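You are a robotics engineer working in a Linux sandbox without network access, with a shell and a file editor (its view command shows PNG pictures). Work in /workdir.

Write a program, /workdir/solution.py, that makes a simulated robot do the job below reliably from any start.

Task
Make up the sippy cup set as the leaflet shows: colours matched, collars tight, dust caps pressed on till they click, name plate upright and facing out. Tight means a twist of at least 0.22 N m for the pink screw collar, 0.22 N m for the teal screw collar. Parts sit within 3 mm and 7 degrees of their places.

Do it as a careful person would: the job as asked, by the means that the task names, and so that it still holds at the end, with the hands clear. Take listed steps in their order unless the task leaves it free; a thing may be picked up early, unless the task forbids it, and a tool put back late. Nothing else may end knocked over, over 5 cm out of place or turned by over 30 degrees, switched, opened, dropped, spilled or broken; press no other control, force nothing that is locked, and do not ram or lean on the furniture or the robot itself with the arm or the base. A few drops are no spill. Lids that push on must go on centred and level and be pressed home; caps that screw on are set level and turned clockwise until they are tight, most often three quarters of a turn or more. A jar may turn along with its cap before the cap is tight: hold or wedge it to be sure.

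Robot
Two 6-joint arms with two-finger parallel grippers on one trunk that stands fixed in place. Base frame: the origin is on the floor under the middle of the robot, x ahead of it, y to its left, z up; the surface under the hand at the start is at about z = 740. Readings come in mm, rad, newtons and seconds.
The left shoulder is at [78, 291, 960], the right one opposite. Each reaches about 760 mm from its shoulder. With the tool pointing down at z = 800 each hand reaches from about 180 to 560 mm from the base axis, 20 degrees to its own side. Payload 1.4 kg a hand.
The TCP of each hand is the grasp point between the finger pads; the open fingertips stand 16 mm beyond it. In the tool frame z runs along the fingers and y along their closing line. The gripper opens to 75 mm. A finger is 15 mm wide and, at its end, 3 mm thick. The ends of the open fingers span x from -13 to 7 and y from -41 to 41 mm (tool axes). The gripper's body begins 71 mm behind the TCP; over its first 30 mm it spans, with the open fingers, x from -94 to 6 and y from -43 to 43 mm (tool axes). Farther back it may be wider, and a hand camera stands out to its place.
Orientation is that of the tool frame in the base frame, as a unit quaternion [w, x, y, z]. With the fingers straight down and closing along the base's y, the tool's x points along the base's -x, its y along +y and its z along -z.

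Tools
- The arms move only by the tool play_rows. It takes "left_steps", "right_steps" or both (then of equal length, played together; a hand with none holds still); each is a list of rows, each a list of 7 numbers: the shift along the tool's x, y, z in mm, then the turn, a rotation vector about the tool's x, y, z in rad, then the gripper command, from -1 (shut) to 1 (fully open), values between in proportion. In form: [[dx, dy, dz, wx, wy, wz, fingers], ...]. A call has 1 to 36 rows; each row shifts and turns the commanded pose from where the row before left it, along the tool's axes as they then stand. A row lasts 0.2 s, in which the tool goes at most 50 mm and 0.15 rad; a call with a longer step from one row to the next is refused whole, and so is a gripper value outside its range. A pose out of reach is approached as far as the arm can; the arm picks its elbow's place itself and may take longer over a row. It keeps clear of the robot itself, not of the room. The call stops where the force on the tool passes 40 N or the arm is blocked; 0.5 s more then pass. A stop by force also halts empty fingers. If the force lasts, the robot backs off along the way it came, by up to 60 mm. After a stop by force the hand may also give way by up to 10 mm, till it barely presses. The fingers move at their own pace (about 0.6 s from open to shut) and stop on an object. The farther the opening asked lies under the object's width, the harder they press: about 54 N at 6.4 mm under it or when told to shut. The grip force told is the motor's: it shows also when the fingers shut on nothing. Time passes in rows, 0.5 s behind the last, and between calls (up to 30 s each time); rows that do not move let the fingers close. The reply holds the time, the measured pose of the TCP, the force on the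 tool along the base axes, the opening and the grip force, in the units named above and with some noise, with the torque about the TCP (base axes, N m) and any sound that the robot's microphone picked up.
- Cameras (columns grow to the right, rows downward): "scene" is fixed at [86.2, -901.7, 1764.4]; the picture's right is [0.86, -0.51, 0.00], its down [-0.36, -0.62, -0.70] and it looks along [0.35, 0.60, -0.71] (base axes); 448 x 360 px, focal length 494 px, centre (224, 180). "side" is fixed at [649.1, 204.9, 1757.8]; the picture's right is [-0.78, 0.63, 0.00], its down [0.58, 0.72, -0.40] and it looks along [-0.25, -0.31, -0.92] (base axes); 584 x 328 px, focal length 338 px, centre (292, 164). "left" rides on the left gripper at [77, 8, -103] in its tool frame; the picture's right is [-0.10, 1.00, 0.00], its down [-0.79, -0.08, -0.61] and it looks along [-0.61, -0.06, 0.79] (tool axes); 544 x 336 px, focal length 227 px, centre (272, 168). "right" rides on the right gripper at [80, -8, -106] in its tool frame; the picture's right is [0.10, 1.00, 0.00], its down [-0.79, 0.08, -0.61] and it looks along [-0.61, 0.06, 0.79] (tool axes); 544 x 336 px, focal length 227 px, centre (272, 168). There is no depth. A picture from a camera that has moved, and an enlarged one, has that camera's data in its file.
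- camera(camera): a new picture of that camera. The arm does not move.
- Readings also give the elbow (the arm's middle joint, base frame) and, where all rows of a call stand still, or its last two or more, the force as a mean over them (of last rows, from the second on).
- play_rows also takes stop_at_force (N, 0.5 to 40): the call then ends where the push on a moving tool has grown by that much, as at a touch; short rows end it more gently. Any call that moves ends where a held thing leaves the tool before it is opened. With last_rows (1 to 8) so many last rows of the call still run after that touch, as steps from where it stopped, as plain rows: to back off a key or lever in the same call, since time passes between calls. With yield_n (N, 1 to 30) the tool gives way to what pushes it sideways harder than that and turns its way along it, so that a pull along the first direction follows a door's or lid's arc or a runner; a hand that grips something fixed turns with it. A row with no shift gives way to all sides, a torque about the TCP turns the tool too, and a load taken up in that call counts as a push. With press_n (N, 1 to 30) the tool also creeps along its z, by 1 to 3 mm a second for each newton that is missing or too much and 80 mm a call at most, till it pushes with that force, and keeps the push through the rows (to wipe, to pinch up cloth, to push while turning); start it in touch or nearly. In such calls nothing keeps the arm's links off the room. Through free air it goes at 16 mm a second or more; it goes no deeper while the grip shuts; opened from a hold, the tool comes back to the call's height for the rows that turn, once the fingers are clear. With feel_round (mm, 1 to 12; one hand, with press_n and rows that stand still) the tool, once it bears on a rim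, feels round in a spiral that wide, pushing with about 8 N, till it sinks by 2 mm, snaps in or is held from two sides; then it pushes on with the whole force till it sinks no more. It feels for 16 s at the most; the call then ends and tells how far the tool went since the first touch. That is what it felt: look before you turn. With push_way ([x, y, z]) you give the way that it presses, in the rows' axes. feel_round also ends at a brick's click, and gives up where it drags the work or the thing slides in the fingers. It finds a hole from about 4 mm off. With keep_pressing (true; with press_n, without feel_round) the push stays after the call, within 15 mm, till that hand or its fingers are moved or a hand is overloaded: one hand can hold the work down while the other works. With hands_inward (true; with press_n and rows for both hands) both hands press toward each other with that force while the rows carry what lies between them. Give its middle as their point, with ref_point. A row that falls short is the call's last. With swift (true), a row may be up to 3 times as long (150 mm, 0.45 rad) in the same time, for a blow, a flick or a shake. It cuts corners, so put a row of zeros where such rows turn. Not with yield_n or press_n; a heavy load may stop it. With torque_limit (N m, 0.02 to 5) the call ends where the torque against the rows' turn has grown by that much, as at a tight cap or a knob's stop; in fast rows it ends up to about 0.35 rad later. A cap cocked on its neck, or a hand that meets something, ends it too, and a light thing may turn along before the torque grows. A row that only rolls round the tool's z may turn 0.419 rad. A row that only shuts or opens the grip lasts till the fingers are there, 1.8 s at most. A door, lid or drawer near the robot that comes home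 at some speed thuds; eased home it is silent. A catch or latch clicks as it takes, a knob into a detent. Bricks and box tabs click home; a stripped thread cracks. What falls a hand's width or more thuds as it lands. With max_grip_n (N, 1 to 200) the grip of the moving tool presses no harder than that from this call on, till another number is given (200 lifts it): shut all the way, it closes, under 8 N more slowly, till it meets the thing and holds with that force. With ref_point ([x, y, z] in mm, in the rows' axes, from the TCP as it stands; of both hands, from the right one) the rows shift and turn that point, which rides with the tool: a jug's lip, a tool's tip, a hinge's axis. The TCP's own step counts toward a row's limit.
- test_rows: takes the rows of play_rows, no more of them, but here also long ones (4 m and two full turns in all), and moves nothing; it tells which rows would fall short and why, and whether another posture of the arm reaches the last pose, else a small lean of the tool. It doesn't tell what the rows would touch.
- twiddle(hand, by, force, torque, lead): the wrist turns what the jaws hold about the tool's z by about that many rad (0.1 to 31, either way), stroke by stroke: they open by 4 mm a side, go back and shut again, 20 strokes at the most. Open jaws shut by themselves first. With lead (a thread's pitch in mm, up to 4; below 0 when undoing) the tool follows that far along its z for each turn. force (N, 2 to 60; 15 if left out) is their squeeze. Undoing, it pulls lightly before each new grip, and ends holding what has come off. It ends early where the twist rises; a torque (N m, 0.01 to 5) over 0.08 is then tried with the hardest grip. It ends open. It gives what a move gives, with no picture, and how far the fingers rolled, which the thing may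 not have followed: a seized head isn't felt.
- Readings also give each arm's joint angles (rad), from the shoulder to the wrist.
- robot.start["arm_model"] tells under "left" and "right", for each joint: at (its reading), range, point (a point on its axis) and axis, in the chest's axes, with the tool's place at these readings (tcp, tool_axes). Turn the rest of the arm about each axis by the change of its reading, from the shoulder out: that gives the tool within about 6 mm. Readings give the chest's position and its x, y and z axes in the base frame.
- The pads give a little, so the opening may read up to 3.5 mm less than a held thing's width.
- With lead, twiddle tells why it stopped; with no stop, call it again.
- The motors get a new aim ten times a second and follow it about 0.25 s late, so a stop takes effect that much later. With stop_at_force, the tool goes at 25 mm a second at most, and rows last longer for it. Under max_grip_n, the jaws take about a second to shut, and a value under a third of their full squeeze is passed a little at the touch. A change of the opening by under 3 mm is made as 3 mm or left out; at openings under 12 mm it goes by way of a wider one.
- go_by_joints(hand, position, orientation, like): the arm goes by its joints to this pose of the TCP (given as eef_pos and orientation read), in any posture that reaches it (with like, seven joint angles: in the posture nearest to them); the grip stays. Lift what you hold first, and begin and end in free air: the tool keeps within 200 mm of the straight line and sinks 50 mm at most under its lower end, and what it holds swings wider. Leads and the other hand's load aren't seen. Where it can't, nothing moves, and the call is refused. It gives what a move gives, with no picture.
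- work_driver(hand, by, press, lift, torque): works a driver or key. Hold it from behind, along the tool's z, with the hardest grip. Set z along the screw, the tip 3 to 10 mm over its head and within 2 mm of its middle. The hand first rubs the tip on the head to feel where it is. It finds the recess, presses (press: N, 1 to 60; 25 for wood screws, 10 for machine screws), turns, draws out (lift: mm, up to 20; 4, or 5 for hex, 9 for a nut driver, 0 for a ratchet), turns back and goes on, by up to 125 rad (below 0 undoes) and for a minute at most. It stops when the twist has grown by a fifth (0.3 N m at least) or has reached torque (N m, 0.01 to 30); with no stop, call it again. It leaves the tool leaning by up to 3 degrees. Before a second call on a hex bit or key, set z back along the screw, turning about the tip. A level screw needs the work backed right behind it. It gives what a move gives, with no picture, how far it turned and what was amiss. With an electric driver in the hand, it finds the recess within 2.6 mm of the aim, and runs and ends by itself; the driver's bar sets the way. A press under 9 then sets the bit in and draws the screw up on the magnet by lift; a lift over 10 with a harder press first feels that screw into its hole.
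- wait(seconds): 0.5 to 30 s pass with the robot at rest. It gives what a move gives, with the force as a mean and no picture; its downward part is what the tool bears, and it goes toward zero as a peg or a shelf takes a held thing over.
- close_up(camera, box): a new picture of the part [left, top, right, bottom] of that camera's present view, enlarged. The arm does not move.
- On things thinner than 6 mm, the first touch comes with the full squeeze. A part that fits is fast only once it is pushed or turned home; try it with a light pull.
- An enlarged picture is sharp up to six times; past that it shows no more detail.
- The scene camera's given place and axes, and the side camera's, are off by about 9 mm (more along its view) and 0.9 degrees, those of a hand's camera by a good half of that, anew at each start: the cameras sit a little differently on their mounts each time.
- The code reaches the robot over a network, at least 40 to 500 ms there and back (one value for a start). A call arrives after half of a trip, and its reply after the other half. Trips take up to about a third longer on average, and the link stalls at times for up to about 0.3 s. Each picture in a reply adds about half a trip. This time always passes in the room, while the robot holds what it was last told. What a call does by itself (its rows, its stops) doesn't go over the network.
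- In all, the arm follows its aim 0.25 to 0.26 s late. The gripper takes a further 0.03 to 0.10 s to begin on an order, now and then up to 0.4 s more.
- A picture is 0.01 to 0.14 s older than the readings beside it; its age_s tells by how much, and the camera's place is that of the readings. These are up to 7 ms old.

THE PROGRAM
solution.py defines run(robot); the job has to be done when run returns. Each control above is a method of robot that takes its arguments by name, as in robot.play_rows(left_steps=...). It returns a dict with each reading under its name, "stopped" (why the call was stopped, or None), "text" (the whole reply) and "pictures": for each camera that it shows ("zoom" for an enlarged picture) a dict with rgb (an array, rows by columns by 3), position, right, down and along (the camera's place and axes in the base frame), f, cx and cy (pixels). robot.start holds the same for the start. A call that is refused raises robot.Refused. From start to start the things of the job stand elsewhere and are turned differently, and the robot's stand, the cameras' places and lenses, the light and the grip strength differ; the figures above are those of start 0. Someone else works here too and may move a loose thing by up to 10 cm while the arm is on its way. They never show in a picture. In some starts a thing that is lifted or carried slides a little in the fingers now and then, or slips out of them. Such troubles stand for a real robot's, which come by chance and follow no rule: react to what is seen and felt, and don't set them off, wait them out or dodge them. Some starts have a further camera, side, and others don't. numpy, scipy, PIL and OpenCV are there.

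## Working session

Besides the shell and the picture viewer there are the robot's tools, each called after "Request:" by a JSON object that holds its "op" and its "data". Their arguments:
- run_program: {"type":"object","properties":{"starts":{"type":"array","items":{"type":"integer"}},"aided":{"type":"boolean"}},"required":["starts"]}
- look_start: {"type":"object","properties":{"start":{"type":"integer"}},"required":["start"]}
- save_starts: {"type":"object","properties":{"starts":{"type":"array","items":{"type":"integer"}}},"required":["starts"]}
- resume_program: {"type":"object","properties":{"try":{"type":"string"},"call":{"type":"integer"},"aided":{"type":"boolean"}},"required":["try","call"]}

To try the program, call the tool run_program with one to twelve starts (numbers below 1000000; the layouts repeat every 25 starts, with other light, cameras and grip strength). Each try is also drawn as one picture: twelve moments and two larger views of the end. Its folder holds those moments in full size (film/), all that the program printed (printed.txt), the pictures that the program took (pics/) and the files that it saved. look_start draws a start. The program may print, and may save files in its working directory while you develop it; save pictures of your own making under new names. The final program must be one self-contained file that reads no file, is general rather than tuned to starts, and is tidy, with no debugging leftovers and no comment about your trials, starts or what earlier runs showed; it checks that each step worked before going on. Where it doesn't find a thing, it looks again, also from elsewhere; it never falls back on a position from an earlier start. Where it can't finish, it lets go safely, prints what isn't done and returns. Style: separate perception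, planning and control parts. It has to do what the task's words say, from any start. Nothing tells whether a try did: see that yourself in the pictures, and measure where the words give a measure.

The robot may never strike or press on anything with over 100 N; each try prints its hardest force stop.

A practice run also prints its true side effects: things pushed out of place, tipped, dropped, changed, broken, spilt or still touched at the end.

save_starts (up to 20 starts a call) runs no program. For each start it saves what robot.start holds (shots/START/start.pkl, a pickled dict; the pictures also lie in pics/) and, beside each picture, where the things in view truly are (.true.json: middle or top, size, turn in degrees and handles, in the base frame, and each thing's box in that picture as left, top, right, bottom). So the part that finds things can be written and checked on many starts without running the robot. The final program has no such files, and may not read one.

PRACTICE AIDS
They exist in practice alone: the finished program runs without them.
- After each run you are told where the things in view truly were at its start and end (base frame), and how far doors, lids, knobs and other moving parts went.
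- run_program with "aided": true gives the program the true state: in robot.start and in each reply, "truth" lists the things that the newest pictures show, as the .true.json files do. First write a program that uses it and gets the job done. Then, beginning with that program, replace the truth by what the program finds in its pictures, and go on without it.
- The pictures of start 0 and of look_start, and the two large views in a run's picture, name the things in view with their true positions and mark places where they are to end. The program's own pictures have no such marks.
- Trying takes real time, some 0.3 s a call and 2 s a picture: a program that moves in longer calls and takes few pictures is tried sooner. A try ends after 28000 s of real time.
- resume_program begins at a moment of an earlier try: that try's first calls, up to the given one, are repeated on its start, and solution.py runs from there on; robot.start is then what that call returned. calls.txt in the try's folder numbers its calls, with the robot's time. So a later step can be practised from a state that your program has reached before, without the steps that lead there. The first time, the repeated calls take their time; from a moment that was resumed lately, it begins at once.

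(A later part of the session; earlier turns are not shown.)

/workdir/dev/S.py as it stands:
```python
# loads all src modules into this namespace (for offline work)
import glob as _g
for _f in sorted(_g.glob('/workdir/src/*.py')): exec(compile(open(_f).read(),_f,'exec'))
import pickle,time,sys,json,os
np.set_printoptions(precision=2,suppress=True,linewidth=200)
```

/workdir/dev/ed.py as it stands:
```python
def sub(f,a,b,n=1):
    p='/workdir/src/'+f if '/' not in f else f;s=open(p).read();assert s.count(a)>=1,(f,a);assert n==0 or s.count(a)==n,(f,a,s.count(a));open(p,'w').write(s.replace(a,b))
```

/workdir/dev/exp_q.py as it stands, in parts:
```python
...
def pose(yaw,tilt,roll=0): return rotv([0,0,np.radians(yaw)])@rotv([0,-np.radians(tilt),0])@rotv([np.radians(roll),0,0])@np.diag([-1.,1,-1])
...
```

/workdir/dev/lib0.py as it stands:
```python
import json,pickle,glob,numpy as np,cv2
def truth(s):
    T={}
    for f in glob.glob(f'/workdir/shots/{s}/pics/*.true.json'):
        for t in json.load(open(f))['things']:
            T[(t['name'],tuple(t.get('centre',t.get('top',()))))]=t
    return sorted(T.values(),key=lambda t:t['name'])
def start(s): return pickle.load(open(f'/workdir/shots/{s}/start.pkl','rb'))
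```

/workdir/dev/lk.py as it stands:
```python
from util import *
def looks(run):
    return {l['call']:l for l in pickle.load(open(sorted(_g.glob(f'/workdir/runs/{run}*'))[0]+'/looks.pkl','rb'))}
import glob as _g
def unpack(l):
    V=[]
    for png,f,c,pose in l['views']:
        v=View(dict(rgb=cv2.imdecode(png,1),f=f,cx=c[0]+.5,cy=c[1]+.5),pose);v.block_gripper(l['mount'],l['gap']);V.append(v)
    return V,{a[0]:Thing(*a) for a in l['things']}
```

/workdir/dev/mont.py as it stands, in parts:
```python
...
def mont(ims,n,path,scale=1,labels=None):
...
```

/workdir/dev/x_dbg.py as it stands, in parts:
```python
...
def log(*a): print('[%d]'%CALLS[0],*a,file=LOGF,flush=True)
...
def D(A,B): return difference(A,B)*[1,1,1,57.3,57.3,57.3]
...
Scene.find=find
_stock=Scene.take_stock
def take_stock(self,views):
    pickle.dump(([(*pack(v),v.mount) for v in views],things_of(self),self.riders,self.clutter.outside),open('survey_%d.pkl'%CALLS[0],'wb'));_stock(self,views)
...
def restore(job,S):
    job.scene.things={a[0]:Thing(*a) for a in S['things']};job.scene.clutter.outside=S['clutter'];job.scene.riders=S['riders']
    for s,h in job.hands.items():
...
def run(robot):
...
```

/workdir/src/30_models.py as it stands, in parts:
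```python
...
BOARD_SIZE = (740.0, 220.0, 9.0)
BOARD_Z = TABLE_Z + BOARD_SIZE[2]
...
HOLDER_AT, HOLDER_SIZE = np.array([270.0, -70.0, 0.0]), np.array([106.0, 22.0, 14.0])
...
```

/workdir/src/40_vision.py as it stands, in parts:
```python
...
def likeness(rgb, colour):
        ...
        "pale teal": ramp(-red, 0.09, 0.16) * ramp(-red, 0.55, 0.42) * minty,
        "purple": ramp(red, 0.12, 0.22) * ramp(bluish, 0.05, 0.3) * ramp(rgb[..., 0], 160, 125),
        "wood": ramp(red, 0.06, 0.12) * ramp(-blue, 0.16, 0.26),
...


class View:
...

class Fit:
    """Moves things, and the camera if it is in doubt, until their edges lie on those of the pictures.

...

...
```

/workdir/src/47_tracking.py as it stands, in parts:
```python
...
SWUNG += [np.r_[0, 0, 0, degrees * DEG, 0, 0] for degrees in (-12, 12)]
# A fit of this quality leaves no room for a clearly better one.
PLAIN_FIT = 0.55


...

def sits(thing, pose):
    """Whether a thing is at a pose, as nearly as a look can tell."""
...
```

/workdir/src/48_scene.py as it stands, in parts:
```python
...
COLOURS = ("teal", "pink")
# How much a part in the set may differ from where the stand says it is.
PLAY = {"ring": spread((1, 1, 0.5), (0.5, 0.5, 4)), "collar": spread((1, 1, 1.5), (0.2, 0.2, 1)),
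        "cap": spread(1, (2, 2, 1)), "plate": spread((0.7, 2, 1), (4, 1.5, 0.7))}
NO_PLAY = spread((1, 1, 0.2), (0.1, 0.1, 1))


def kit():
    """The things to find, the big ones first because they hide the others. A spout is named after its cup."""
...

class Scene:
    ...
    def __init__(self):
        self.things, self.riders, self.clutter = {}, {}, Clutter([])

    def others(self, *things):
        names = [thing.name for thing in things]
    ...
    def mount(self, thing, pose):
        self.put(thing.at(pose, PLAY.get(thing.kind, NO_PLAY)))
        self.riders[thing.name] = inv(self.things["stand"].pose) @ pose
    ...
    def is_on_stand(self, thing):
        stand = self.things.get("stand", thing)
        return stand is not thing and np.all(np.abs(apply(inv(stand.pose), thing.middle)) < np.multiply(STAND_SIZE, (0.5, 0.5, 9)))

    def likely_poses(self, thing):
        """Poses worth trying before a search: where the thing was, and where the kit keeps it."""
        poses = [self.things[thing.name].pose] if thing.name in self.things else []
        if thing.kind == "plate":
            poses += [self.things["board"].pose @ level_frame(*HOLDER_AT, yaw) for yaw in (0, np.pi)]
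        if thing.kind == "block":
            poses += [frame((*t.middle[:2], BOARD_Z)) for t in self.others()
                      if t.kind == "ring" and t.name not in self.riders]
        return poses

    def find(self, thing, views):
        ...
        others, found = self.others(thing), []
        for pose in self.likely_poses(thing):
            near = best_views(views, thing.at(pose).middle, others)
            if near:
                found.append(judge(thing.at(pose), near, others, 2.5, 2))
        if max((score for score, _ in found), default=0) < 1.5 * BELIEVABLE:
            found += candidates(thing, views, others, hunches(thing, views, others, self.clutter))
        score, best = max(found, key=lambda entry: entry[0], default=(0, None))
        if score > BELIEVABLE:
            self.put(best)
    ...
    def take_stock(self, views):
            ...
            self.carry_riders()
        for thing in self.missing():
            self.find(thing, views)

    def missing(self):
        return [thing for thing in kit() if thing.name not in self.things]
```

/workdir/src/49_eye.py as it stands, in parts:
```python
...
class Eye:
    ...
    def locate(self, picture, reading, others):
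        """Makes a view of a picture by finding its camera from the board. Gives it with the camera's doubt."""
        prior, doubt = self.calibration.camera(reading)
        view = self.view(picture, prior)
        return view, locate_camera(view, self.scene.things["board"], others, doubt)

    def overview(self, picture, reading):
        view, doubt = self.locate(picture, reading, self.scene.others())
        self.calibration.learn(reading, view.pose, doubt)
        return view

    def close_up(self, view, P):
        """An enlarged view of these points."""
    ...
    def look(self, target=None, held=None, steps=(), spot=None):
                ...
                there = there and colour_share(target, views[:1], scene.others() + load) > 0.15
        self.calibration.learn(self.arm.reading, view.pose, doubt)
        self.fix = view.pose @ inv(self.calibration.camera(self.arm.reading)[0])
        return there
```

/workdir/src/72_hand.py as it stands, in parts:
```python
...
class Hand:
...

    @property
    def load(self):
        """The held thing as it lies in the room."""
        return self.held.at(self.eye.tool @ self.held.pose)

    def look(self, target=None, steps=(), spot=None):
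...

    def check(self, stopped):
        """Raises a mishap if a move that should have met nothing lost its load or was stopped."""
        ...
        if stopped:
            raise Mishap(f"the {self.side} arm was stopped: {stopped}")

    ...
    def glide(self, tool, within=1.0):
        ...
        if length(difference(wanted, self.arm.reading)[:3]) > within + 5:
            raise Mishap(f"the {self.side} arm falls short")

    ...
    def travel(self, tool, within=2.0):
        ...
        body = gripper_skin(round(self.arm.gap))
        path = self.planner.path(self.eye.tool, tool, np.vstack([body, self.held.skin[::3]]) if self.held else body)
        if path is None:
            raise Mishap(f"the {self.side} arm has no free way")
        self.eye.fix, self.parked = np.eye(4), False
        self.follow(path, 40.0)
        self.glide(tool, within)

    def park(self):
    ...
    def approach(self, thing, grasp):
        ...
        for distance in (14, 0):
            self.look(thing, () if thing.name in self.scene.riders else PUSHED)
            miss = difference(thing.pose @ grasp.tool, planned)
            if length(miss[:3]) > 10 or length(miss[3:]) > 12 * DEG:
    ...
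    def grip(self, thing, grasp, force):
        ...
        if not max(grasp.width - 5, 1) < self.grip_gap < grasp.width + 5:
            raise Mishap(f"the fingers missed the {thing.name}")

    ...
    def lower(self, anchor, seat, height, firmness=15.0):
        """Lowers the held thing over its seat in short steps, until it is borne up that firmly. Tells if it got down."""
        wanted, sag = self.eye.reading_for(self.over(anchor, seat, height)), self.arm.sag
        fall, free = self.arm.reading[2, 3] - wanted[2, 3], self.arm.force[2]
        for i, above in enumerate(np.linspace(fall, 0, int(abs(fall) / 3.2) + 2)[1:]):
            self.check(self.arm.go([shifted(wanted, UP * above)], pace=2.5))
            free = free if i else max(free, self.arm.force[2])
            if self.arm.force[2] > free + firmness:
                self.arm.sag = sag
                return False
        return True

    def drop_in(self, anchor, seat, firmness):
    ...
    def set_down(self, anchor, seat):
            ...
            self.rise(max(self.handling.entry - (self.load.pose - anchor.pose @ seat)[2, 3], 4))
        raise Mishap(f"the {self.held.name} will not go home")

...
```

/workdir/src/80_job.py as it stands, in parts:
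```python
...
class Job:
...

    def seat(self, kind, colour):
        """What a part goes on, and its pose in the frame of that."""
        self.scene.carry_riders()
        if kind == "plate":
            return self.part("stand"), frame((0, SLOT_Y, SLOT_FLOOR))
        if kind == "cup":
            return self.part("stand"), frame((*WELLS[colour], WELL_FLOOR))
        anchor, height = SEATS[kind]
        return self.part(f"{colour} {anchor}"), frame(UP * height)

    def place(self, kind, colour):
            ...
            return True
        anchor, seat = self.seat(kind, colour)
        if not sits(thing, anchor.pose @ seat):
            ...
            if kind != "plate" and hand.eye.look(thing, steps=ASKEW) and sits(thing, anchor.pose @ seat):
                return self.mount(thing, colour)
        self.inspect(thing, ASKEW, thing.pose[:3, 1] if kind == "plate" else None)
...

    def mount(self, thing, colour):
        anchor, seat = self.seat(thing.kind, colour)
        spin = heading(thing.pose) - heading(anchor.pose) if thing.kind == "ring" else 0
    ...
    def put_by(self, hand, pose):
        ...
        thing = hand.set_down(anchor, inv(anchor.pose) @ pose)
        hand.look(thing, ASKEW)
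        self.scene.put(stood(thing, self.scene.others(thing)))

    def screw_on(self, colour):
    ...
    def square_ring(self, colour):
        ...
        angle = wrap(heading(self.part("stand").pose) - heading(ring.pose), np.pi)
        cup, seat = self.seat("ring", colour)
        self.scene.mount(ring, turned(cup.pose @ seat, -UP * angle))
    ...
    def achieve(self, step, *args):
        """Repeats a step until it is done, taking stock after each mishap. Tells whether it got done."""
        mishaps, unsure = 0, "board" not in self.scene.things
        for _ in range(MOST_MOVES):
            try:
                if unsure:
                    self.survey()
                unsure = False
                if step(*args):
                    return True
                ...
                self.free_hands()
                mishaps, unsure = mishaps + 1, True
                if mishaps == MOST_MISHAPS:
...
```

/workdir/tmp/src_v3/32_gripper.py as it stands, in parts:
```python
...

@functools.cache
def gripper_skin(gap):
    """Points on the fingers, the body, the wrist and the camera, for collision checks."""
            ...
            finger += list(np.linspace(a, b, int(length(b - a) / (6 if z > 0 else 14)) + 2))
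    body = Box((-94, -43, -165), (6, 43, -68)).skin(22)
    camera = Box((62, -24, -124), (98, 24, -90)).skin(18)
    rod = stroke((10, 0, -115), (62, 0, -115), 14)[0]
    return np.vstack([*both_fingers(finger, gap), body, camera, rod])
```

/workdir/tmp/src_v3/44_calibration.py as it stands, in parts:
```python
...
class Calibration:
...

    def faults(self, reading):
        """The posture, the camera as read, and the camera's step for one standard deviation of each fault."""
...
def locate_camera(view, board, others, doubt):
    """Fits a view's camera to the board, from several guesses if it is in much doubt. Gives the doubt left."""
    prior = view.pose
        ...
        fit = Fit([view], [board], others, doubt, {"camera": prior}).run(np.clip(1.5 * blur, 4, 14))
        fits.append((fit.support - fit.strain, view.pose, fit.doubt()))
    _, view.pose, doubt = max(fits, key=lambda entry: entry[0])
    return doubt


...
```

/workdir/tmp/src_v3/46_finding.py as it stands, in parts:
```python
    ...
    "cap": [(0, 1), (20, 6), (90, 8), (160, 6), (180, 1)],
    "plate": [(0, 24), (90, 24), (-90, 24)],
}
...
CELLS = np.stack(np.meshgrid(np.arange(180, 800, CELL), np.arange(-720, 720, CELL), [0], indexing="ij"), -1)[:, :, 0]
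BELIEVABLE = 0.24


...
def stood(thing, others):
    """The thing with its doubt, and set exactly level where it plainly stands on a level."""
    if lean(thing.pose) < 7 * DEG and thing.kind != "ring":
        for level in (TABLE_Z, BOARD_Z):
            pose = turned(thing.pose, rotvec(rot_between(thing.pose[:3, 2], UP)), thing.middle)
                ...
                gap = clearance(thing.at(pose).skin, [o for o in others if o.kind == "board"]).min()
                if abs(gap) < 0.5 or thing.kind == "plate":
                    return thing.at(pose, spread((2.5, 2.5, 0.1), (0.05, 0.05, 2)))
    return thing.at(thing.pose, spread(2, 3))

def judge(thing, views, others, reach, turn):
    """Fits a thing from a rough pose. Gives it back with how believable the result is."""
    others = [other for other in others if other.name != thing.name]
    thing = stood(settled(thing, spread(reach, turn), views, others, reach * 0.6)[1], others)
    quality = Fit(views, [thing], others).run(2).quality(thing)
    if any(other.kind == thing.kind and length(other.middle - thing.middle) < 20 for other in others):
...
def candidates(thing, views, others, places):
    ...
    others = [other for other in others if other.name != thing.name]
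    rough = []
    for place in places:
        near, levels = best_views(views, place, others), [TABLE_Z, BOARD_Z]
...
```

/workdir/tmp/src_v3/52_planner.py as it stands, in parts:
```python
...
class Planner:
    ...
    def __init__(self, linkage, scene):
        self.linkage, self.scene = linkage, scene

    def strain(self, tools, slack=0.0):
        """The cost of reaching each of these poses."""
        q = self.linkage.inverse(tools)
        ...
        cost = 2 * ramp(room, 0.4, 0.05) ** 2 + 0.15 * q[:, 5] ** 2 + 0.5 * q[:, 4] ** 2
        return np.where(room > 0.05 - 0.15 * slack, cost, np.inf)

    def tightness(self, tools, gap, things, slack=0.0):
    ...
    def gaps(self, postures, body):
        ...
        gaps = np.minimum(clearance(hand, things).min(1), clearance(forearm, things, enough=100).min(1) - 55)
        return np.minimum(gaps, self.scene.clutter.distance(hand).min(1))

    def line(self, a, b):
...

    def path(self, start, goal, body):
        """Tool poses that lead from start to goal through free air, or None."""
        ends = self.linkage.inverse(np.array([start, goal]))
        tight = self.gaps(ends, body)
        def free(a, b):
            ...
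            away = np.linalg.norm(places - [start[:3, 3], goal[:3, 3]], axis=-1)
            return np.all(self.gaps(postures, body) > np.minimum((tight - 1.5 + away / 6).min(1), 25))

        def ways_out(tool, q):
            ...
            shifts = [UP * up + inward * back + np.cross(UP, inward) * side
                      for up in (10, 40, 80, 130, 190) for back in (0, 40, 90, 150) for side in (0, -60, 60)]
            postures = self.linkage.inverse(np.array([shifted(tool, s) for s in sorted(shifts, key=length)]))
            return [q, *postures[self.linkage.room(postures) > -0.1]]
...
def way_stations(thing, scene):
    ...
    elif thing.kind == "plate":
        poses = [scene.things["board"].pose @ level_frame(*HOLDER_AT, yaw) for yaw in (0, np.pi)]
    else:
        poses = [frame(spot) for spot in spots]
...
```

```bash
cd /workdir/dev && cat > t_board.py <<'E'
from lk import *
def stats(v,T,doubt,load):
    b=T['board'];p=v.pose;f=Fit([v],[b],list(T.values())+load,doubt).run(4);q=f.quality(b);n=f.tally['board'][1];v.pose=p
    return q,f.support-f.strain,n
rng=np.random.default_rng(0)
for run in('022_start7','022_start1','022_start8'):
    L=looks(run);ks=sorted(L)[::9];R=[]
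    for k in ks:
        V,T=unpack(L[k]);v=V[1];h=L[k]['held'];load=[Thing(h[0],h[1],v.pose@inv(L[k]['mount'])@h[2])] if h else []
        d=spread(1.2,.25);a=stats(v,T,d,load);p=v.pose;w=rng.uniform(0,6.3);v.pose=shifted(p,[8*np.cos(w),8*np.sin(w),0]);b=stats(v,T,d,load);R.append((k,*a,*b[:2]))
    R=np.array(R);print(run);print(' '.join('%d:%.2f/%.2f(%d,%.1f)'%(r[0],r[1],r[4],r[3],r[2]/max(r[5],1)) for r in R))
E
time python3 t_board.py
```

```text
022_start7
30:0.77/0.45(58,2.1) 78:0.86/0.81(63,1.2) 117:0.82/0.10(49,4.7) 161:0.80/0.34(56,3.7) 214:0.80/0.76(95,1.3) 261:0.84/0.30(75,3.7) 311:0.55/0.33(85,4.2) 364:0.81/0.81(52,1.2) 412:0.77/0.08(69,3.9) 460:0.86/0.24(64,4.3) 502:0.84/0.80(65,1.3) 586:0.71/0.49(34,1.7) 704:0.76/0.58(45,1.6) 750:0.81/0.20(45,3.2) 834:0.80/0.76(69,1.3) 947:0.76/0.74(55,1.4) 999:0.23/0.24(75,1.2) 1055:0.77/0.18(68,3.5) 1101:0.31/0.30(95,1.3) 1172:0.59/0.40(115,1.9) 1398:0.72/0.48(205,1.5) 1598:0.85/0.49(61,1.9) 1656:0.80/0.82(52,1.4)
022_start1
29:0.74/0.76(40,1.4) 103:0.78/0.25(57,3.6) 154:0.73/0.19(53,7.7) 198:0.75/0.34(125,2.3) 254:0.78/0.28(62,3.7) 304:0.81/0.74(72,1.4) 349:0.78/0.77(51,1.5) 401:0.73/0.65(36,1.4) 447:0.74/0.26(54,5.6) 490:0.68/0.49(32,1.6) 533:0.83/0.84(60,1.2) 585:0.72/0.09(58,4.8) 691:0.72/0.64(63,1.5) 784:0.77/0.14(41,4.1) 877:0.76/0.35(63,3.2) 979:0.80/0.25(51,4.0) 1027:0.71/0.17(69,5.9) 1076:0.81/0.53(51,2.1) 1138:0.72/0.68(35,1.3) 1195:0.84/0.64(56,1.7) 1261:0.83/0.72(53,1.3)
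022_start8
29:0.82/0.36(58,3.8) 74:0.75/0.05(57,11.6) 123:0.65/0.61(109,1.4) 168:0.74/0.22(46,4.5) 230:0.81/0.48(45,2.2) 271:0.73/0.75(33,1.3) 326:0.74/0.78(33,1.1) 380:0.81/0.65(64,1.4) 457:0.79/0.79(47,1.5) 536:0.74/0.32(35,4.2) 606:0.73/0.67(56,1.4) 707:0.70/0.68(41,1.9) 756:0.71/0.37(107,2.3) 849:0.71/0.45(95,1.7) 928:0.73/0.48(97,1.6) 1003:0.68/0.31(113,3.3) 1044:0.56/0.35(130,2.8) 1100:0.83/0.65(61,1.5) 1151:0.71/0.67(36,2.5)
real	0m5.111s
user	0m4.456s
sys	0m0.423s
```

```bash
cd /workdir/dev && cat > t_nb.py <<'E'
from lk import *
for run in('022_start0','022_start1','022_start7','022_start8','022_start18'):
    L=looks(run);out=[];N=0
    for k in sorted(L)[:60]+sorted(L)[60::4]:
        V,T=unpack(L[k]);v=V[1];h=L[k]['held']
        if h: continue
        for t in T.values():
            if t.kind in('board','stand','spout','plate','block') or t.pose[2,3]>756 or length(t.middle-v.eye)>380: continue
            others=[o for o in T.values() if o is not t]
            P,c=paint(t,v);n=v.sees(P,others).mean()
            if n<.5: continue
            s=v.sample(v.tint(c),v.project(P[v.sees(P,others)])[0]).mean();N+=1
            if s<.55:
                tt=t.at(t.pose,spread(2,2));q=Fit([v],[tt],others).run(3).quality(tt)
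                out.append('%d %s s%.2f n%.1f q%.2f'%(k,t.name,s,n,q))
    print(run,N,' | '.join(out))
E
time python3 t_nb.py
```

```text
022_start0 45 30 teal cup s0.28 n1.0 q0.11 | 60 teal cup s0.53 n1.0 q0.53
022_start1 50 29 teal cup s0.38 n0.7 q0.51 | 29 pink cup s0.48 n0.5 q0.16 | 103 teal cup s0.48 n1.0 q0.58 | 108 pink ring s0.53 n0.6 q0.58 | 108 teal cup s0.54 n1.0 q0.59
022_start7 45 30 teal cup s0.52 n1.0 q0.56 | 35 teal cup s0.46 n1.0 q0.61 | 120 pink cap s0.42 n0.6 q0.62 | 302 teal collar s0.52 n0.8 q0.62 | 1526 pink cap s0.03 n1.0 q0.07
022_start8 35 29 teal cup s0.46 n1.0 q0.56
022_start18 40 29 teal cup s0.48 n1.0 q0.54 | 32 teal cup s0.53 n1.0 q0.57 | 76 pink cup s0.53 n1.0 q0.55
real	0m8.808s
user	0m8.490s
sys	0m0.291s
```

```bash
cd /workdir/dev && cat > t_nb.py <<'E'
from lk import *
for run in('022_start0','022_start1','022_start7','022_start8','022_start18','021_start0','021_start7','021_start8','021_start18'):
    L=looks(run);out=[];N=0;t0=time.time();m=0
    for k in sorted(L):
        if L[k]['held']: continue
        V,T=unpack(L[k]);v=V[1];m+=1
        for t in T.values():
            if t.kind in('board','stand','plate') or t.pose[2,3]>756 or length(t.middle-v.eye)>400 or t.name==L[k]['target']: continue
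            others=[o for o in T.values() if o is not t]
            n=len(t.outline(v,others)[0]);share=v.sees(apply(t.pose,t.shape.sparse),others).mean()
            if share<.4: continue
            tt=t.at(t.pose,spread(2,2));q=Fit([v],[tt],others).run(4).quality(tt);N+=1
            if q<.3: out.append('%d %s n%d s%.1f q%.2f'%(k,t.name,n,share,q))
    print(run,N,'%.2fs'%((time.time()-t0)/m),' | '.join(out))
E
time python3 t_nb.py
```

```text
022_start0 105 0.03s 118 pink cap n5 s0.5 q0.28 | 249 pink spout n17 s0.7 q0.26 | 254 pink spout n18 s0.6 q0.29
022_start1 89 0.03s 29 pink cup n111 s0.7 q0.16 | 764 block 2 n18 s0.8 q0.30
022_start7 111 0.03s 710 pink cap n11 s0.6 q0.29 | 789 teal cap n11 s0.6 q0.09 | 860 teal cap n11 s0.6 q0.10 | 901 teal cap n10 s0.6 q0.25 | 1065 teal cap n26 s1.0 q0.13 | 1069 teal cap n24 s0.8 q0.09 | 1127 teal cap n33 s1.0 q0.16 | 1130 teal cap n30 s1.0 q0.09 | 1134 teal cap n37 s1.0 q0.10 | 1172 teal cap n42 s1.0 q0.16 | 1214 teal cap n40 s1.0 q0.12 | 1250 teal cap n35 s1.0 q0.13
022_start8 67 0.03s 
022_start18 89 0.03s 214 pink cap n6 s0.5 q0.20
021_start0 123 0.05s 92 pink cap n7 s0.6 q0.30 | 755 pink cap n7 s0.4 q0.29
021_start7 78 0.04s 
021_start8 61 0.04s 
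021_start18 85 0.04s 65 block 2 n28 s0.7 q0.29
real	0m20.528s
user	0m20.033s
sys	0m0.317s
```

```bash
cd /workdir/dev && cp -r ../src ../tmp/src_v4 && cat > /tmp/e1.py <<'E'
from ed import sub
# --- plate slots
sub('40_vision.py','ramp(bluish, 0.05, 0.3) * ramp(rgb','ramp(bluish, -0.5, -0.2) * ramp(rgb')
sub('46_finding.py','"plate": [(0, 24), (90, 24), (-90, 24)],','"plate": [(90, 24), (-90, 24)],')
sub('46_finding.py','''    if lean(thing.pose) < 7 * DEG and thing.kind != "ring":
''','''    if lean(thing.pose) < 7 * DEG and thing.kind not in ("ring", "plate"):
''')
sub('46_finding.py','''                if abs(gap) < 0.5 or thing.kind == "plate":
''','''                if abs(gap) < 0.5:
''')
sub('46_finding.py','''def judge(thing, views, others, reach, turn):
    """Fits a thing from a rough pose. Gives it back with how believable the result is."""
    others = [other for other in others if other.name != thing.name]
    thing = stood(settled(thing, spread(reach, turn), views, others, reach * 0.6)[1], others)
    quality''','''def judge(thing, views, others, reach, turn):
    """Fits a thing from a rough pose, or from an exact one if reach is 0. Gives how believable the fit is, and it."""
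    if reach:
        thing = stood(settled(thing, spread(reach, turn), views, others, reach * 0.6)[1], others)
    quality''')
sub('46_finding.py','''    others = [other for other in others if other.name != thing.name]
    rough = []
''','''    rough = []
''')
sub('48_scene.py','''        "cap": spread(1, (2, 2, 1)), "plate": spread((0.7, 2, 1), (4, 1.5, 0.7))}
NO_PLAY = spread((1, 1, 0.2), (0.1, 0.1, 1))
''','''        "cap": spread(1, (2, 2, 1)), "plate": spread((0.5, 0.7, 0.2), (1.5, 0.2, 0.3))}
NO_PLAY = spread((1, 1, 0.2), (0.1, 0.1, 1))


def seated(thing, pose):
    """A thing on a seat, with the play that it has there."""
    axes = linalg.block_diag(pose[:3, :3], pose[:3, :3])
    return thing.at(pose, axes @ PLAY.get(thing.kind, NO_PLAY) @ axes.T)
''')
sub('48_scene.py','# How much a part in the set may differ from where the stand says it is.','# How much a part may differ from where its seat says it is, along and about its own axes.')
sub('48_scene.py','self.put(thing.at(pose, PLAY.get(thing.kind, NO_PLAY)))','self.put(seated(thing, pose))')
sub('48_scene.py','''        stand = self.things.get("stand", thing)
        return stand is not thing and np.all(np.abs(apply(inv(stand.pose), thing.middle)) < np.multiply(STAND_SIZE, (0.5, 0.5, 9)))
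''','''        stand = self.things.get("stand", thing)
        return stand is not thing and is_over(thing, stand, STAND_SIZE)

    def move_board(self, motion):
        """Notes that the board has slid, with all that is on it."""
        board = self.things["board"]
        for thing in [thing for thing in self.others() if is_over(thing, board, BOARD_SIZE)]:
            thing.pose = motion @ thing.pose
''')
sub('48_scene.py','''def kit():''','''def is_over(thing, base, size):
    return np.all(np.abs(apply(inv(base.pose), thing.middle)[:2]) < np.array(size[:2]) / 2)


def holder_seats(scene):
    return [scene.things["board"].pose @ level_frame(*HOLDER_AT, yaw) for yaw in (0, np.pi)]


def kit():''')
sub('48_scene.py','''        if thing.kind == "plate":
            poses += [self.things["board"].pose @ level_frame(*HOLDER_AT, yaw) for yaw in (0, np.pi)]
''','')
sub('48_scene.py','''        for pose in self.likely_poses(thing):
            near = best_views(views, thing.at(pose).middle, others)
            if near:
                found.append(judge(thing.at(pose), near, others, 2.5, 2))
        if max((score for score, _ in found), default=0) < 1.5 * BELIEVABLE:
            found += candidates(thing, views, others, hunches(thing, views, others, self.clutter))
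        score, best = max(found, key=lambda entry: entry[0], default=(0, None))
''','''
        def try_out(guesses, reach):
            for guess in guesses:
                if near := best_views(views, guess.middle, others):
                    found.append(judge(guess, near, others, reach, 2))
            return max((score for score, _ in found), default=0)

        if thing.kind != "plate" or try_out([seated(thing, seat) for seat in holder_seats(self)], 0) < BELIEVABLE:
            if try_out([thing.at(pose) for pose in self.likely_poses(thing)], 2.5) < 1.5 * BELIEVABLE:
                found += candidates(thing, views, others, hunches(thing, views, others, self.clutter))
        score, best = max(found, key=lambda entry: entry[0], default=(0, None))
''')
sub('52_planner.py','''        poses = [scene.things["board"].pose @ level_frame(*HOLDER_AT, yaw) for yaw in (0, np.pi)]
''','''        poses = holder_seats(scene)
''')
# --- the board may slide
sub('44_calibration.py','''    """Fits a view's camera to the board, from several guesses if it is in much doubt. Gives the doubt left."""''','''    """Fits a view's camera to the board, from several guesses if it is in much doubt. Gives the best fit."""''')
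sub('44_calibration.py','''        fits.append((fit.support - fit.strain, view.pose, fit.doubt()))
    _, view.pose, doubt = max(fits, key=lambda entry: entry[0])
    return doubt
''','''        fits.append((fit, view.pose))
    fit, view.pose = max(fits, key=lambda entry: entry[0].support - entry[0].strain)
    return fit


def board_slide(view, prior, board, others, doubt, fit):
    """The level motion that the board has made, if that explains a poor fit of it; otherwise None."""
    if fit.quality(board) > PLAIN_FIT:
        return None
    view, offset = copy.copy(view), lever(view.eye - board.middle)
    view.pose = prior
    loose = locate_camera(view, board, others, doubt + offset @ spread((7, 7, 0), (0, 0, 1)) @ offset.T)
    if loose.quality(board) < PLAIN_FIT or loose.support < 1.3 * fit.support + 5:
        return None
    spot = view.on_level(view.centre, BOARD_Z)
    motion = prior @ inv(view.pose)
    return shifted(turned(np.eye(4), UP * heading(motion), spot), (apply(motion, spot) - spot) * [1, 1, 0])
''')
sub('47_tracking.py','''# A fit of this quality leaves no room for a clearly better one.
PLAIN_FIT = 0.55
''','')
sub('40_vision.py','''class Fit:
''','''# A fit of the first quality is no chance likeness; one of the second leaves no room for a clearly better one.
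BELIEVABLE, PLAIN_FIT = 0.24, 0.55


class Fit:
''')
sub('46_finding.py','BELIEVABLE = 0.24\n','')
sub('49_eye.py','''        prior, doubt = self.calibration.camera(reading)
        view = self.view(picture, prior)
        return view, locate_camera(view, self.scene.things["board"], others, doubt)
''','''        prior, doubt = self.calibration.camera(reading)
        view, board = self.view(picture, prior), self.scene.things["board"]
        fit = locate_camera(view, board, others, doubt)
        slide = board_slide(view, prior, board, others, doubt, fit) if self.calibration.is_learned else None
        if slide is not None:
            self.scene.move_board(slide)
            view.pose = prior
            fit = locate_camera(view, board, others, doubt)
        return view, fit.doubt()
''')
sub('44_calibration.py','''    def faults(self, reading):''','''    @property
    def is_learned(self):
        return len(self.sights) > 8

    def faults(self, reading):''')
# --- strays
sub('47_tracking.py','''def sits(thing, pose):''','''def has_strayed(thing, view, others):
    """Whether a view plainly shows that a thing is no longer where it was."""
    if length(thing.middle - view.eye) > 400 or len(thing.outline(view, others)[0]) < 25:
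        return False
    trial = thing.at(thing.pose, spread(2, 2))
    return Fit([view], [trial], others).run(4).quality(trial) < 0.9 * BELIEVABLE


def sits(thing, pose):''')
sub('48_scene.py','''        self.things, self.riders, self.clutter = {}, {}, Clutter([])
''','''        self.things, self.riders, self.clutter = {}, {}, Clutter([])
        self.strayed, self.stale = set(), False
''')
sub('48_scene.py','''    def likely_poses(''','''    def watch(self, view, target, load):
        """Notes that the scene is stale if a bystander has left its place, once for each of them."""
        for thing in self.others():
            loose = thing.kind not in ("board", "plate") and thing.name not in self.riders
            if loose and thing is not target and thing.name not in self.strayed:
                if has_strayed(thing, view, self.others() + load):
                    self.strayed.add(thing.name)
                    self.stale = True

    def likely_poses(''')
sub('48_scene.py','''        for thing in self.missing():
            self.find(thing, views)
''','''        for thing in self.missing():
            self.find(thing, views)
        self.stale = False
''')
sub('49_eye.py','''        self.calibration.learn(self.arm.reading, view.pose, doubt)
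        self.fix''','''        scene.watch(view, target, load)
        self.calibration.learn(self.arm.reading, view.pose, doubt)
        self.fix''')
sub('72_hand.py','''            self.look(thing, () if thing.name in self.scene.riders else PUSHED)
''','''            self.look(thing, () if thing.name in self.scene.riders or thing.kind == "plate" else PUSHED)
            if self.scene.stale:
                raise Mishap("something has been moved")
''')
sub('80_job.py','''                if unsure:
                    self.survey()
                unsure = False
''','''                if self.scene.stale:
                    self.survey()
''')
sub('80_job.py','''        mishaps, unsure = 0, "board" not in self.scene.things
''','''        mishaps = 0
''')
sub('80_job.py','mishaps, unsure = mishaps + 1, True','mishaps, self.scene.stale = mishaps + 1, True')
sub('48_scene.py','self.strayed, self.stale = set(), False','self.strayed, self.stale = set(), True')
sub('80_job.py','''        hand.look(thing, ASKEW)
        self.scene.put(stood(thing, self.scene.others(thing)))
''','''        if thing.kind == "plate":
            hand.look(self.scene.put(seated(thing, thing.pose)))
        else:
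            hand.look(thing, ASKEW)
            self.scene.put(stood(thing, self.scene.others(thing)))
''')
# --- trunk, failed poses
sub('32_gripper.py','''@functools.cache
def gripper_skin''','''BODY, CAMERA = Box((-94, -43, -165), (6, 43, -68)), Box((62, -24, -124), (98, 24, -90))
# The robot's own front in the base frame: the shelf that the arms stand on, and their feet.
TRUNK = Shape(Box((0, -432, 700), (163, 432, 853)), Box((0, -360, 853), (120, 360, 990)))


@functools.cache
def gripper_skin''')
sub('32_gripper.py','''    body = Box((-94, -43, -165), (6, 43, -68)).skin(22)
    camera = Box((62, -24, -124), (98, 24, -90)).skin(18)
''','')
sub('32_gripper.py','gap), body, camera, rod])','gap), BODY.skin(22), CAMERA.skin(18), rod])')
sub('52_planner.py','''        self.linkage, self.scene = linkage, scene
''','''        self.linkage, self.scene = linkage, scene
        self.corners, self.failures = np.vstack([BODY.skin(200), CAMERA.skin(200)]), []
''')
sub('52_planner.py','''        return np.where(room > 0.05 - 0.15 * slack, cost, np.inf)
''','''        for failure in self.failures:
            apart = np.linalg.norm(carried(tools, self.corners) - apply(failure, self.corners), axis=-1).max(1)
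            cost += 5 * ramp(apart, 130, 30)
        trunk = TRUNK.distance(carried(tools, self.corners)).min(1)
        return np.where((room > 0.05 - 0.15 * slack) & (trunk > 18 - 10 * slack), cost, np.inf)
''')
sub('52_planner.py','''        """The cost of reaching each of these poses."""''','''        """The cost of reaching each of these poses; it is higher near those at which something has failed."""''')
sub('52_planner.py','''        return np.minimum(gaps, self.scene.clutter.distance(hand).min(1))
''','''        return np.min([gaps, self.scene.clutter.distance(hand).min(1), TRUNK.distance(hand).min(1)], axis=0)
''')
sub('52_planner.py','''    def path(self, start, goal, body):
        """Tool poses that lead from start to goal through free air, or None."""
''','''    def path(self, start, goal, body, margin):
        """Tool poses from start to goal that have this margin of air around them, away from their ends; or None."""
''')
sub('52_planner.py','''np.minimum((tight - 1.5 + away / 6).min(1), 25))''','''np.minimum((tight - 1.5 + away * margin / 150).min(1), margin))''')
sub('52_planner.py','''                      for up in (10, 40, 80, 130, 190) for back in (0, 40, 90, 150) for side in (0, -60, 60)]
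''','''                      for up in (10, 40, 80, 130, 190) for back in (-25, 0, 40, 90, 150) for side in (0, -60, 60)]
            shifts += [-distance * tool[:3, 2] for distance in (30, 80)]
''')
sub('72_hand.py','''        path = self.planner.path(self.eye.tool, tool, np.vstack([body, self.held.skin[::3]]) if self.held else body)
        if path is None:
            raise Mishap(f"the {self.side} arm has no free way")
        self.eye.fix, self.parked = np.eye(4), False
        self.follow(path, 40.0)
        self.glide(tool, within)
''','''        body = np.vstack([body, self.held.skin[::3]]) if self.held else body
        for margin, pace in ((25, 40.0), (12, 20.0), (4, 10.0)):
            path = self.planner.path(self.eye.tool, tool, body, margin)
            if path is not None:
                self.eye.fix, self.parked = np.eye(4), False
                self.follow(path, pace)
                return self.glide(tool, within)
        raise self.failure(tool, f"the {self.side} arm has no free way")
''')
sub('72_hand.py','''            raise Mishap(f"the {self.side} arm falls short")''','''            raise self.failure(tool, f"the {self.side} arm falls short")''')
sub('72_hand.py','''            raise Mishap(f"the fingers missed the {thing.name}")''','''            raise self.failure(self.eye.tool, f"the fingers missed the {thing.name}")''')
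sub('72_hand.py','''            raise Mishap(f"the {self.side} arm was stopped: {stopped}")''','''            raise self.failure(self.eye.tool, f"the {self.side} arm was stopped")''')
sub('72_hand.py','''        raise Mishap(f"the {self.held.name} will not go home")''','''        raise self.failure(self.eye.tool, f"the {self.held.name} will not go home")''')
sub('72_hand.py','''    def check(self, stopped):''','''    def failure(self, tool, words):
        """A mishap that is blamed on a tool pose, so that the next try is made differently."""
        self.planner.failures.append(tool)
        return Mishap(words)

    def check(self, stopped):''')
# --- lower
sub('72_hand.py','''        """Lowers the held thing over its seat in short steps, until it is borne up that firmly. Tells if it got down."""
''','''        """Lowers the held thing over its seat in short steps, and wiggles it if it lags, until it is borne up."""
''')
sub('72_hand.py','''        for i, above in enumerate(np.linspace(fall, 0, int(abs(fall) / 3.2) + 2)[1:]):
            self.check(self.arm.go([shifted(wanted, UP * above)], pace=2.5))
            free = free if i else max(free, self.arm.force[2])
            if self.arm.force[2] > free + firmness:
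                self.arm.sag = sag
                return False
        return True
''','''        offsets = [UP * above for above in np.linspace(fall, 0, int(abs(fall) / 3.2) + 2)[1:]]
        for i, offset in enumerate(offsets + list(1.5 * compass(8)[::3])):
            if offset[:2].any() and self.arm.reading[2, 3] < wanted[2, 3] + 1.2:
                return
            self.check(self.arm.go([shifted(wanted, offset)], pace=2.5))
            free = free if i else max(free, self.arm.force[2])
            if self.arm.force[2] > free + firmness:
                break
        self.arm.sag = sag
''')
E
python3 /tmp/e1.py 2>&1 | tail -5 || true; cd /workdir/dev; PYTHONPATH=. python3 /tmp/e1.py 2>&1 | tail -3; diff -rq ../src ../tmp/src_v4
```

```text
Traceback (most recent call last):
  File "/tmp/e1.py", line 1, in <module>
    from ed import sub
ModuleNotFoundError: No module named 'ed'
Files ../src/32_gripper.py and ../tmp/src_v4/32_gripper.py differ
Files ../src/40_vision.py and ../tmp/src_v4/40_vision.py differ
Files ../src/44_calibration.py and ../tmp/src_v4/44_calibration.py differ
Files ../src/46_finding.py and ../tmp/src_v4/46_finding.py differ
Files ../src/47_tracking.py and ../tmp/src_v4/47_tracking.py differ
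Files ../src/48_scene.py and ../tmp/src_v4/48_scene.py differ
Files ../src/49_eye.py and ../tmp/src_v4/49_eye.py differ
Files ../src/52_planner.py and ../tmp/src_v4/52_planner.py differ
Files ../src/72_hand.py and ../tmp/src_v4/72_hand.py differ
Files ../src/80_job.py and ../tmp/src_v4/80_job.py differ
```

```bash
cd /workdir/dev && cat > /tmp/e2.py <<'E'
from ed import sub
s=open('/workdir/src/48_scene.py').read()
a=s.index('    def likely_poses(');b=s.index('    def take_stock(')
s=s[:a]+'''    def seat(self, thing):
        """The name of what a part goes on, and the part's pose in the frame of that."""
        colour = thing.name.split()[0]
        if thing.kind == "plate":
            return "stand", frame((0, SLOT_Y, SLOT_FLOOR))
        if thing.kind == "cup":
            return "stand", frame((*WELLS[colour], WELL_FLOOR))
        anchor, height = SEATS[thing.kind]
        return f"{colour} {anchor}", frame(UP * height)

    def searches(self, thing, views):
        """Ever wider searches for a thing. Each gives the score that is good enough for it, and its finds."""
        others = self.others(thing)

        def tried(guesses, reach, turn=2):
            seen = [(guess, best_views(views, guess.middle, others)) for guess in guesses]
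            return [judge(guess, near, others, reach, turn) for guess, near in seen if near]

        if thing.kind == "plate":
            yield BELIEVABLE, tried([seated(thing, seat) for seat in holder_seats(self)], 0)
        poses = [self.things[thing.name].pose] if thing.name in self.things else []
        if thing.kind == "block":
            poses += [frame((*t.middle[:2], BOARD_Z)) for t in others if t.kind == "ring" and t.name not in self.riders]
        yield 1.5 * BELIEVABLE, tried(map(thing.at, poses), 2.5)
        yield BELIEVABLE, candidates(thing, views, others, hunches(thing, views, others, self.clutter))
        if thing.kind not in ("stand", "block"):
            anchor, seat = self.seat(thing)
            if anchor in self.riders or anchor == "stand" and anchor in self.things:
                on_seat = thing.at(self.things[anchor].pose @ seat)
                steps = ASKEW + SPUN * (thing.kind == "ring")
                yield BELIEVABLE, tried([thing.at(on_seat.after(step)) for step in steps], 3, 5)

    def find(self, thing, views):
        """Looks for a thing in located pictures, and notes where it is or that it is missing."""
        best = BELIEVABLE, None
        for enough, finds in self.searches(thing, views):
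            best = max([best, *finds], key=lambda find: find[0])
            if best[0] > enough:
                break
        if best[1]:
            self.put(best[1])
        elif not (thing.kind == "stand" and self.riders):
            self.remove(thing)

'''+s[b:]
open('/workdir/src/48_scene.py','w').write(s)
sub('80_job.py','''    def seat(self, kind, colour):
        """What a part goes on, and its pose in the frame of that."""
        self.scene.carry_riders()
        if kind == "plate":
            return self.part("stand"), frame((0, SLOT_Y, SLOT_FLOOR))
        if kind == "cup":
            return self.part("stand"), frame((*WELLS[colour], WELL_FLOOR))
        anchor, height = SEATS[kind]
        return self.part(f"{colour} {anchor}"), frame(UP * height)
''','''    def seat(self, thing):
        """What a part goes on, and its pose in the frame of that."""
        self.scene.carry_riders()
        anchor, seat = self.scene.seat(thing)
        return self.part(anchor), seat
''')
sub('80_job.py','anchor, seat = self.seat(kind, colour)','anchor, seat = self.seat(thing)')
sub('80_job.py','self.mount(thing, colour)','self.mount(thing)',2)
sub('80_job.py','''    def mount(self, thing, colour):
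        anchor, seat = self.seat(thing.kind, colour)''','''    def mount(self, thing):
        anchor, seat = self.seat(thing)''')
sub('80_job.py','self.seat("ring", colour)','self.seat(ring)')
sub('/workdir/dev/x_dbg.py',"job.scene.riders=S['riders']","job.scene.riders=S['riders'];job.scene.stale=False")
sub('/workdir/dev/x_dbg.py',"_stock=Scene.take_stock","""_mb=Scene.move_board
def move_board(self,m):
    log('MISHAP(no) board slid',D(m@self.things['board'].pose,self.things['board'].pose));_mb(self,m)
Scene.move_board=move_board
_hs=has_strayed
def has_strayed(t,*a):
    r=_hs(t,*a)
    if r: log('MISHAP(no) strayed',t.name)
    return r
_stock=Scene.take_stock""")
E
PYTHONPATH=. python3 /tmp/e2.py && export OMP_NUM_THREADS=1 OPENBLAS_NUM_THREADS=1 && (python3 t_find3.py 0 & python3 t_find3.py 1; wait)
```

```text
1  plate -92 T31
8  plate -89 T33
9  | block 2 e307 t0/0 | pink cap e1 t5/0 plate -89 T30
15  plate -90 T32
103  plate -90 T32
104  | block 2 e150 t2/0 plate -93 T31
105  | stand e5 t0/0 | teal cap e3 t11/0 plate -90 T29
107  plate -92 T27
114  | teal ring e6 t2/0 | teal cap e2 t11/0 plate -91 T27
118  plate -90 T28
122  plate -90 T27
```

Request:
{"op": "look_start", "data": {"start": 9}}

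```text
clock: 0.0
left_eef_pos: [260.9, 461.1, 971.5]
left_orientation: [-0.003, -0.003, 1.0, 0.003]
left_contact_force: [0.1, 0.6, 0.4]
left_moment: [0.0, 0.0, 0.02]
left_finger_gap: 75.1
left_grip_force: 0.0
left_joint angles: [-0.578, 0.08, 0.0, 1.777, 1.286, 1.578, -0.572]
left_elbow: [95.0, 322.9, 1223.1]
right_eef_pos: [301.5, -145.4, 972.4]
right_orientation: [0.002, -0.002, 1.0, 0.004]
right_contact_force: [0.1, -0.7, 0.2]
right_moment: [-0.02, -0.01, 0.01]
right_finger_gap: 75.1
right_grip_force: 0.0
right_joint angles: [0.496, 0.194, 0.0, 1.641, 1.3, 1.567, 0.492]
right_elbow: [122.0, -265.9, 1218.9]
chest position: [-0.1, 0.1, 959.9]
chest axes: [[1.0, 0.0, 0.0], [0.0, 1.0, 0.0], [0.0, 0.0, 1.0]]
pictures: runs/024_start9/pics/000_scene.png, runs/024_start9/pics/000_right.png, runs/024_start9/pics/000_left.png, runs/024_start9/pics/000_side.png
```

```bash
cd /workdir/dev && python3 - <<'E'
from util import *
ims=[cv2.imread('/workdir/shots/%d/pics/000_scene.png'%n)[:,:,::-1] for n in (9,14)]
mont(ims,2,'/workdir/tmp/a.png',1.7)
for n in range(25):
    for t in truth(n):
        if t.get('tilt',0)>25 or ('centre' in t and t['centre'][0]>600): print(n,t['name'],t['centre'],t.get('yaw'),t.get('tilt'))
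E
```

```text
1 drinking spout [606.0, 311.0, 763.0] 58.0 24
1 drinking spout [637.0, 176.0, 758.0] 133.0 0
1 pink handle ring [408.0, 269.0, 761.0] 15.0 54
2 drinking spout [640.0, 331.0, 758.0] 115.0 0
3 drinking spout [608.0, 262.0, 763.0] -92.0 22
3 yellow t-shirt [671.0, -531.0, 778.0] None None
5 drinking spout [636.0, 287.0, 758.0] -160.0 0
5 pink handle ring [472.0, 458.0, 755.0] -61.0 59
6 drinking spout [643.0, 332.0, 758.0] 61.0 0
6 pink dust cap [604.0, 166.0, 764.0] 5.0 19
7 sippy cup leaflet [721.0, -82.0, 873.0] -84.0 0
9 teal sippy cup [676.0, 33.0, 769.0] 99.0 90
10 sippy cup leaflet [738.0, -195.0, 873.0] -108.0 0
11 drinking spout [636.0, 92.0, 758.0] -131.0 0
12 drinking spout [641.0, 127.0, 758.0] 132.0 0
13 drinking spout [502.0, 265.0, 764.0] -84.0 31
14 drinking spout [623.0, 293.0, 758.0] -120.0 0
14 teal sippy cup [661.0, 21.0, 785.0] -94.0 69
15 pink handle ring [270.0, 151.0, 758.0] -122.0 64
15 sippy cup leaflet [719.0, -222.0, 873.0] -94.0 0
16 sippy cup leaflet [772.0, -192.0, 873.0] -101.0 0
17 drinking spout [643.0, 140.0, 758.0] -20.0 0
18 sippy cup leaflet [731.0, -306.0, 873.0] -100.0 0
19 drinking spout [642.0, 301.0, 758.0] 42.0 0
19 pink dust cap [609.0, 135.0, 763.0] -10.0 15
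21 drinking spout [608.0, 292.0, 763.0] 110.0 22
22 towel basket [635.0, 440.0, 775.0] -90.0 0
24 drinking spout [628.0, 292.0, 758.0] 33.0 0
```

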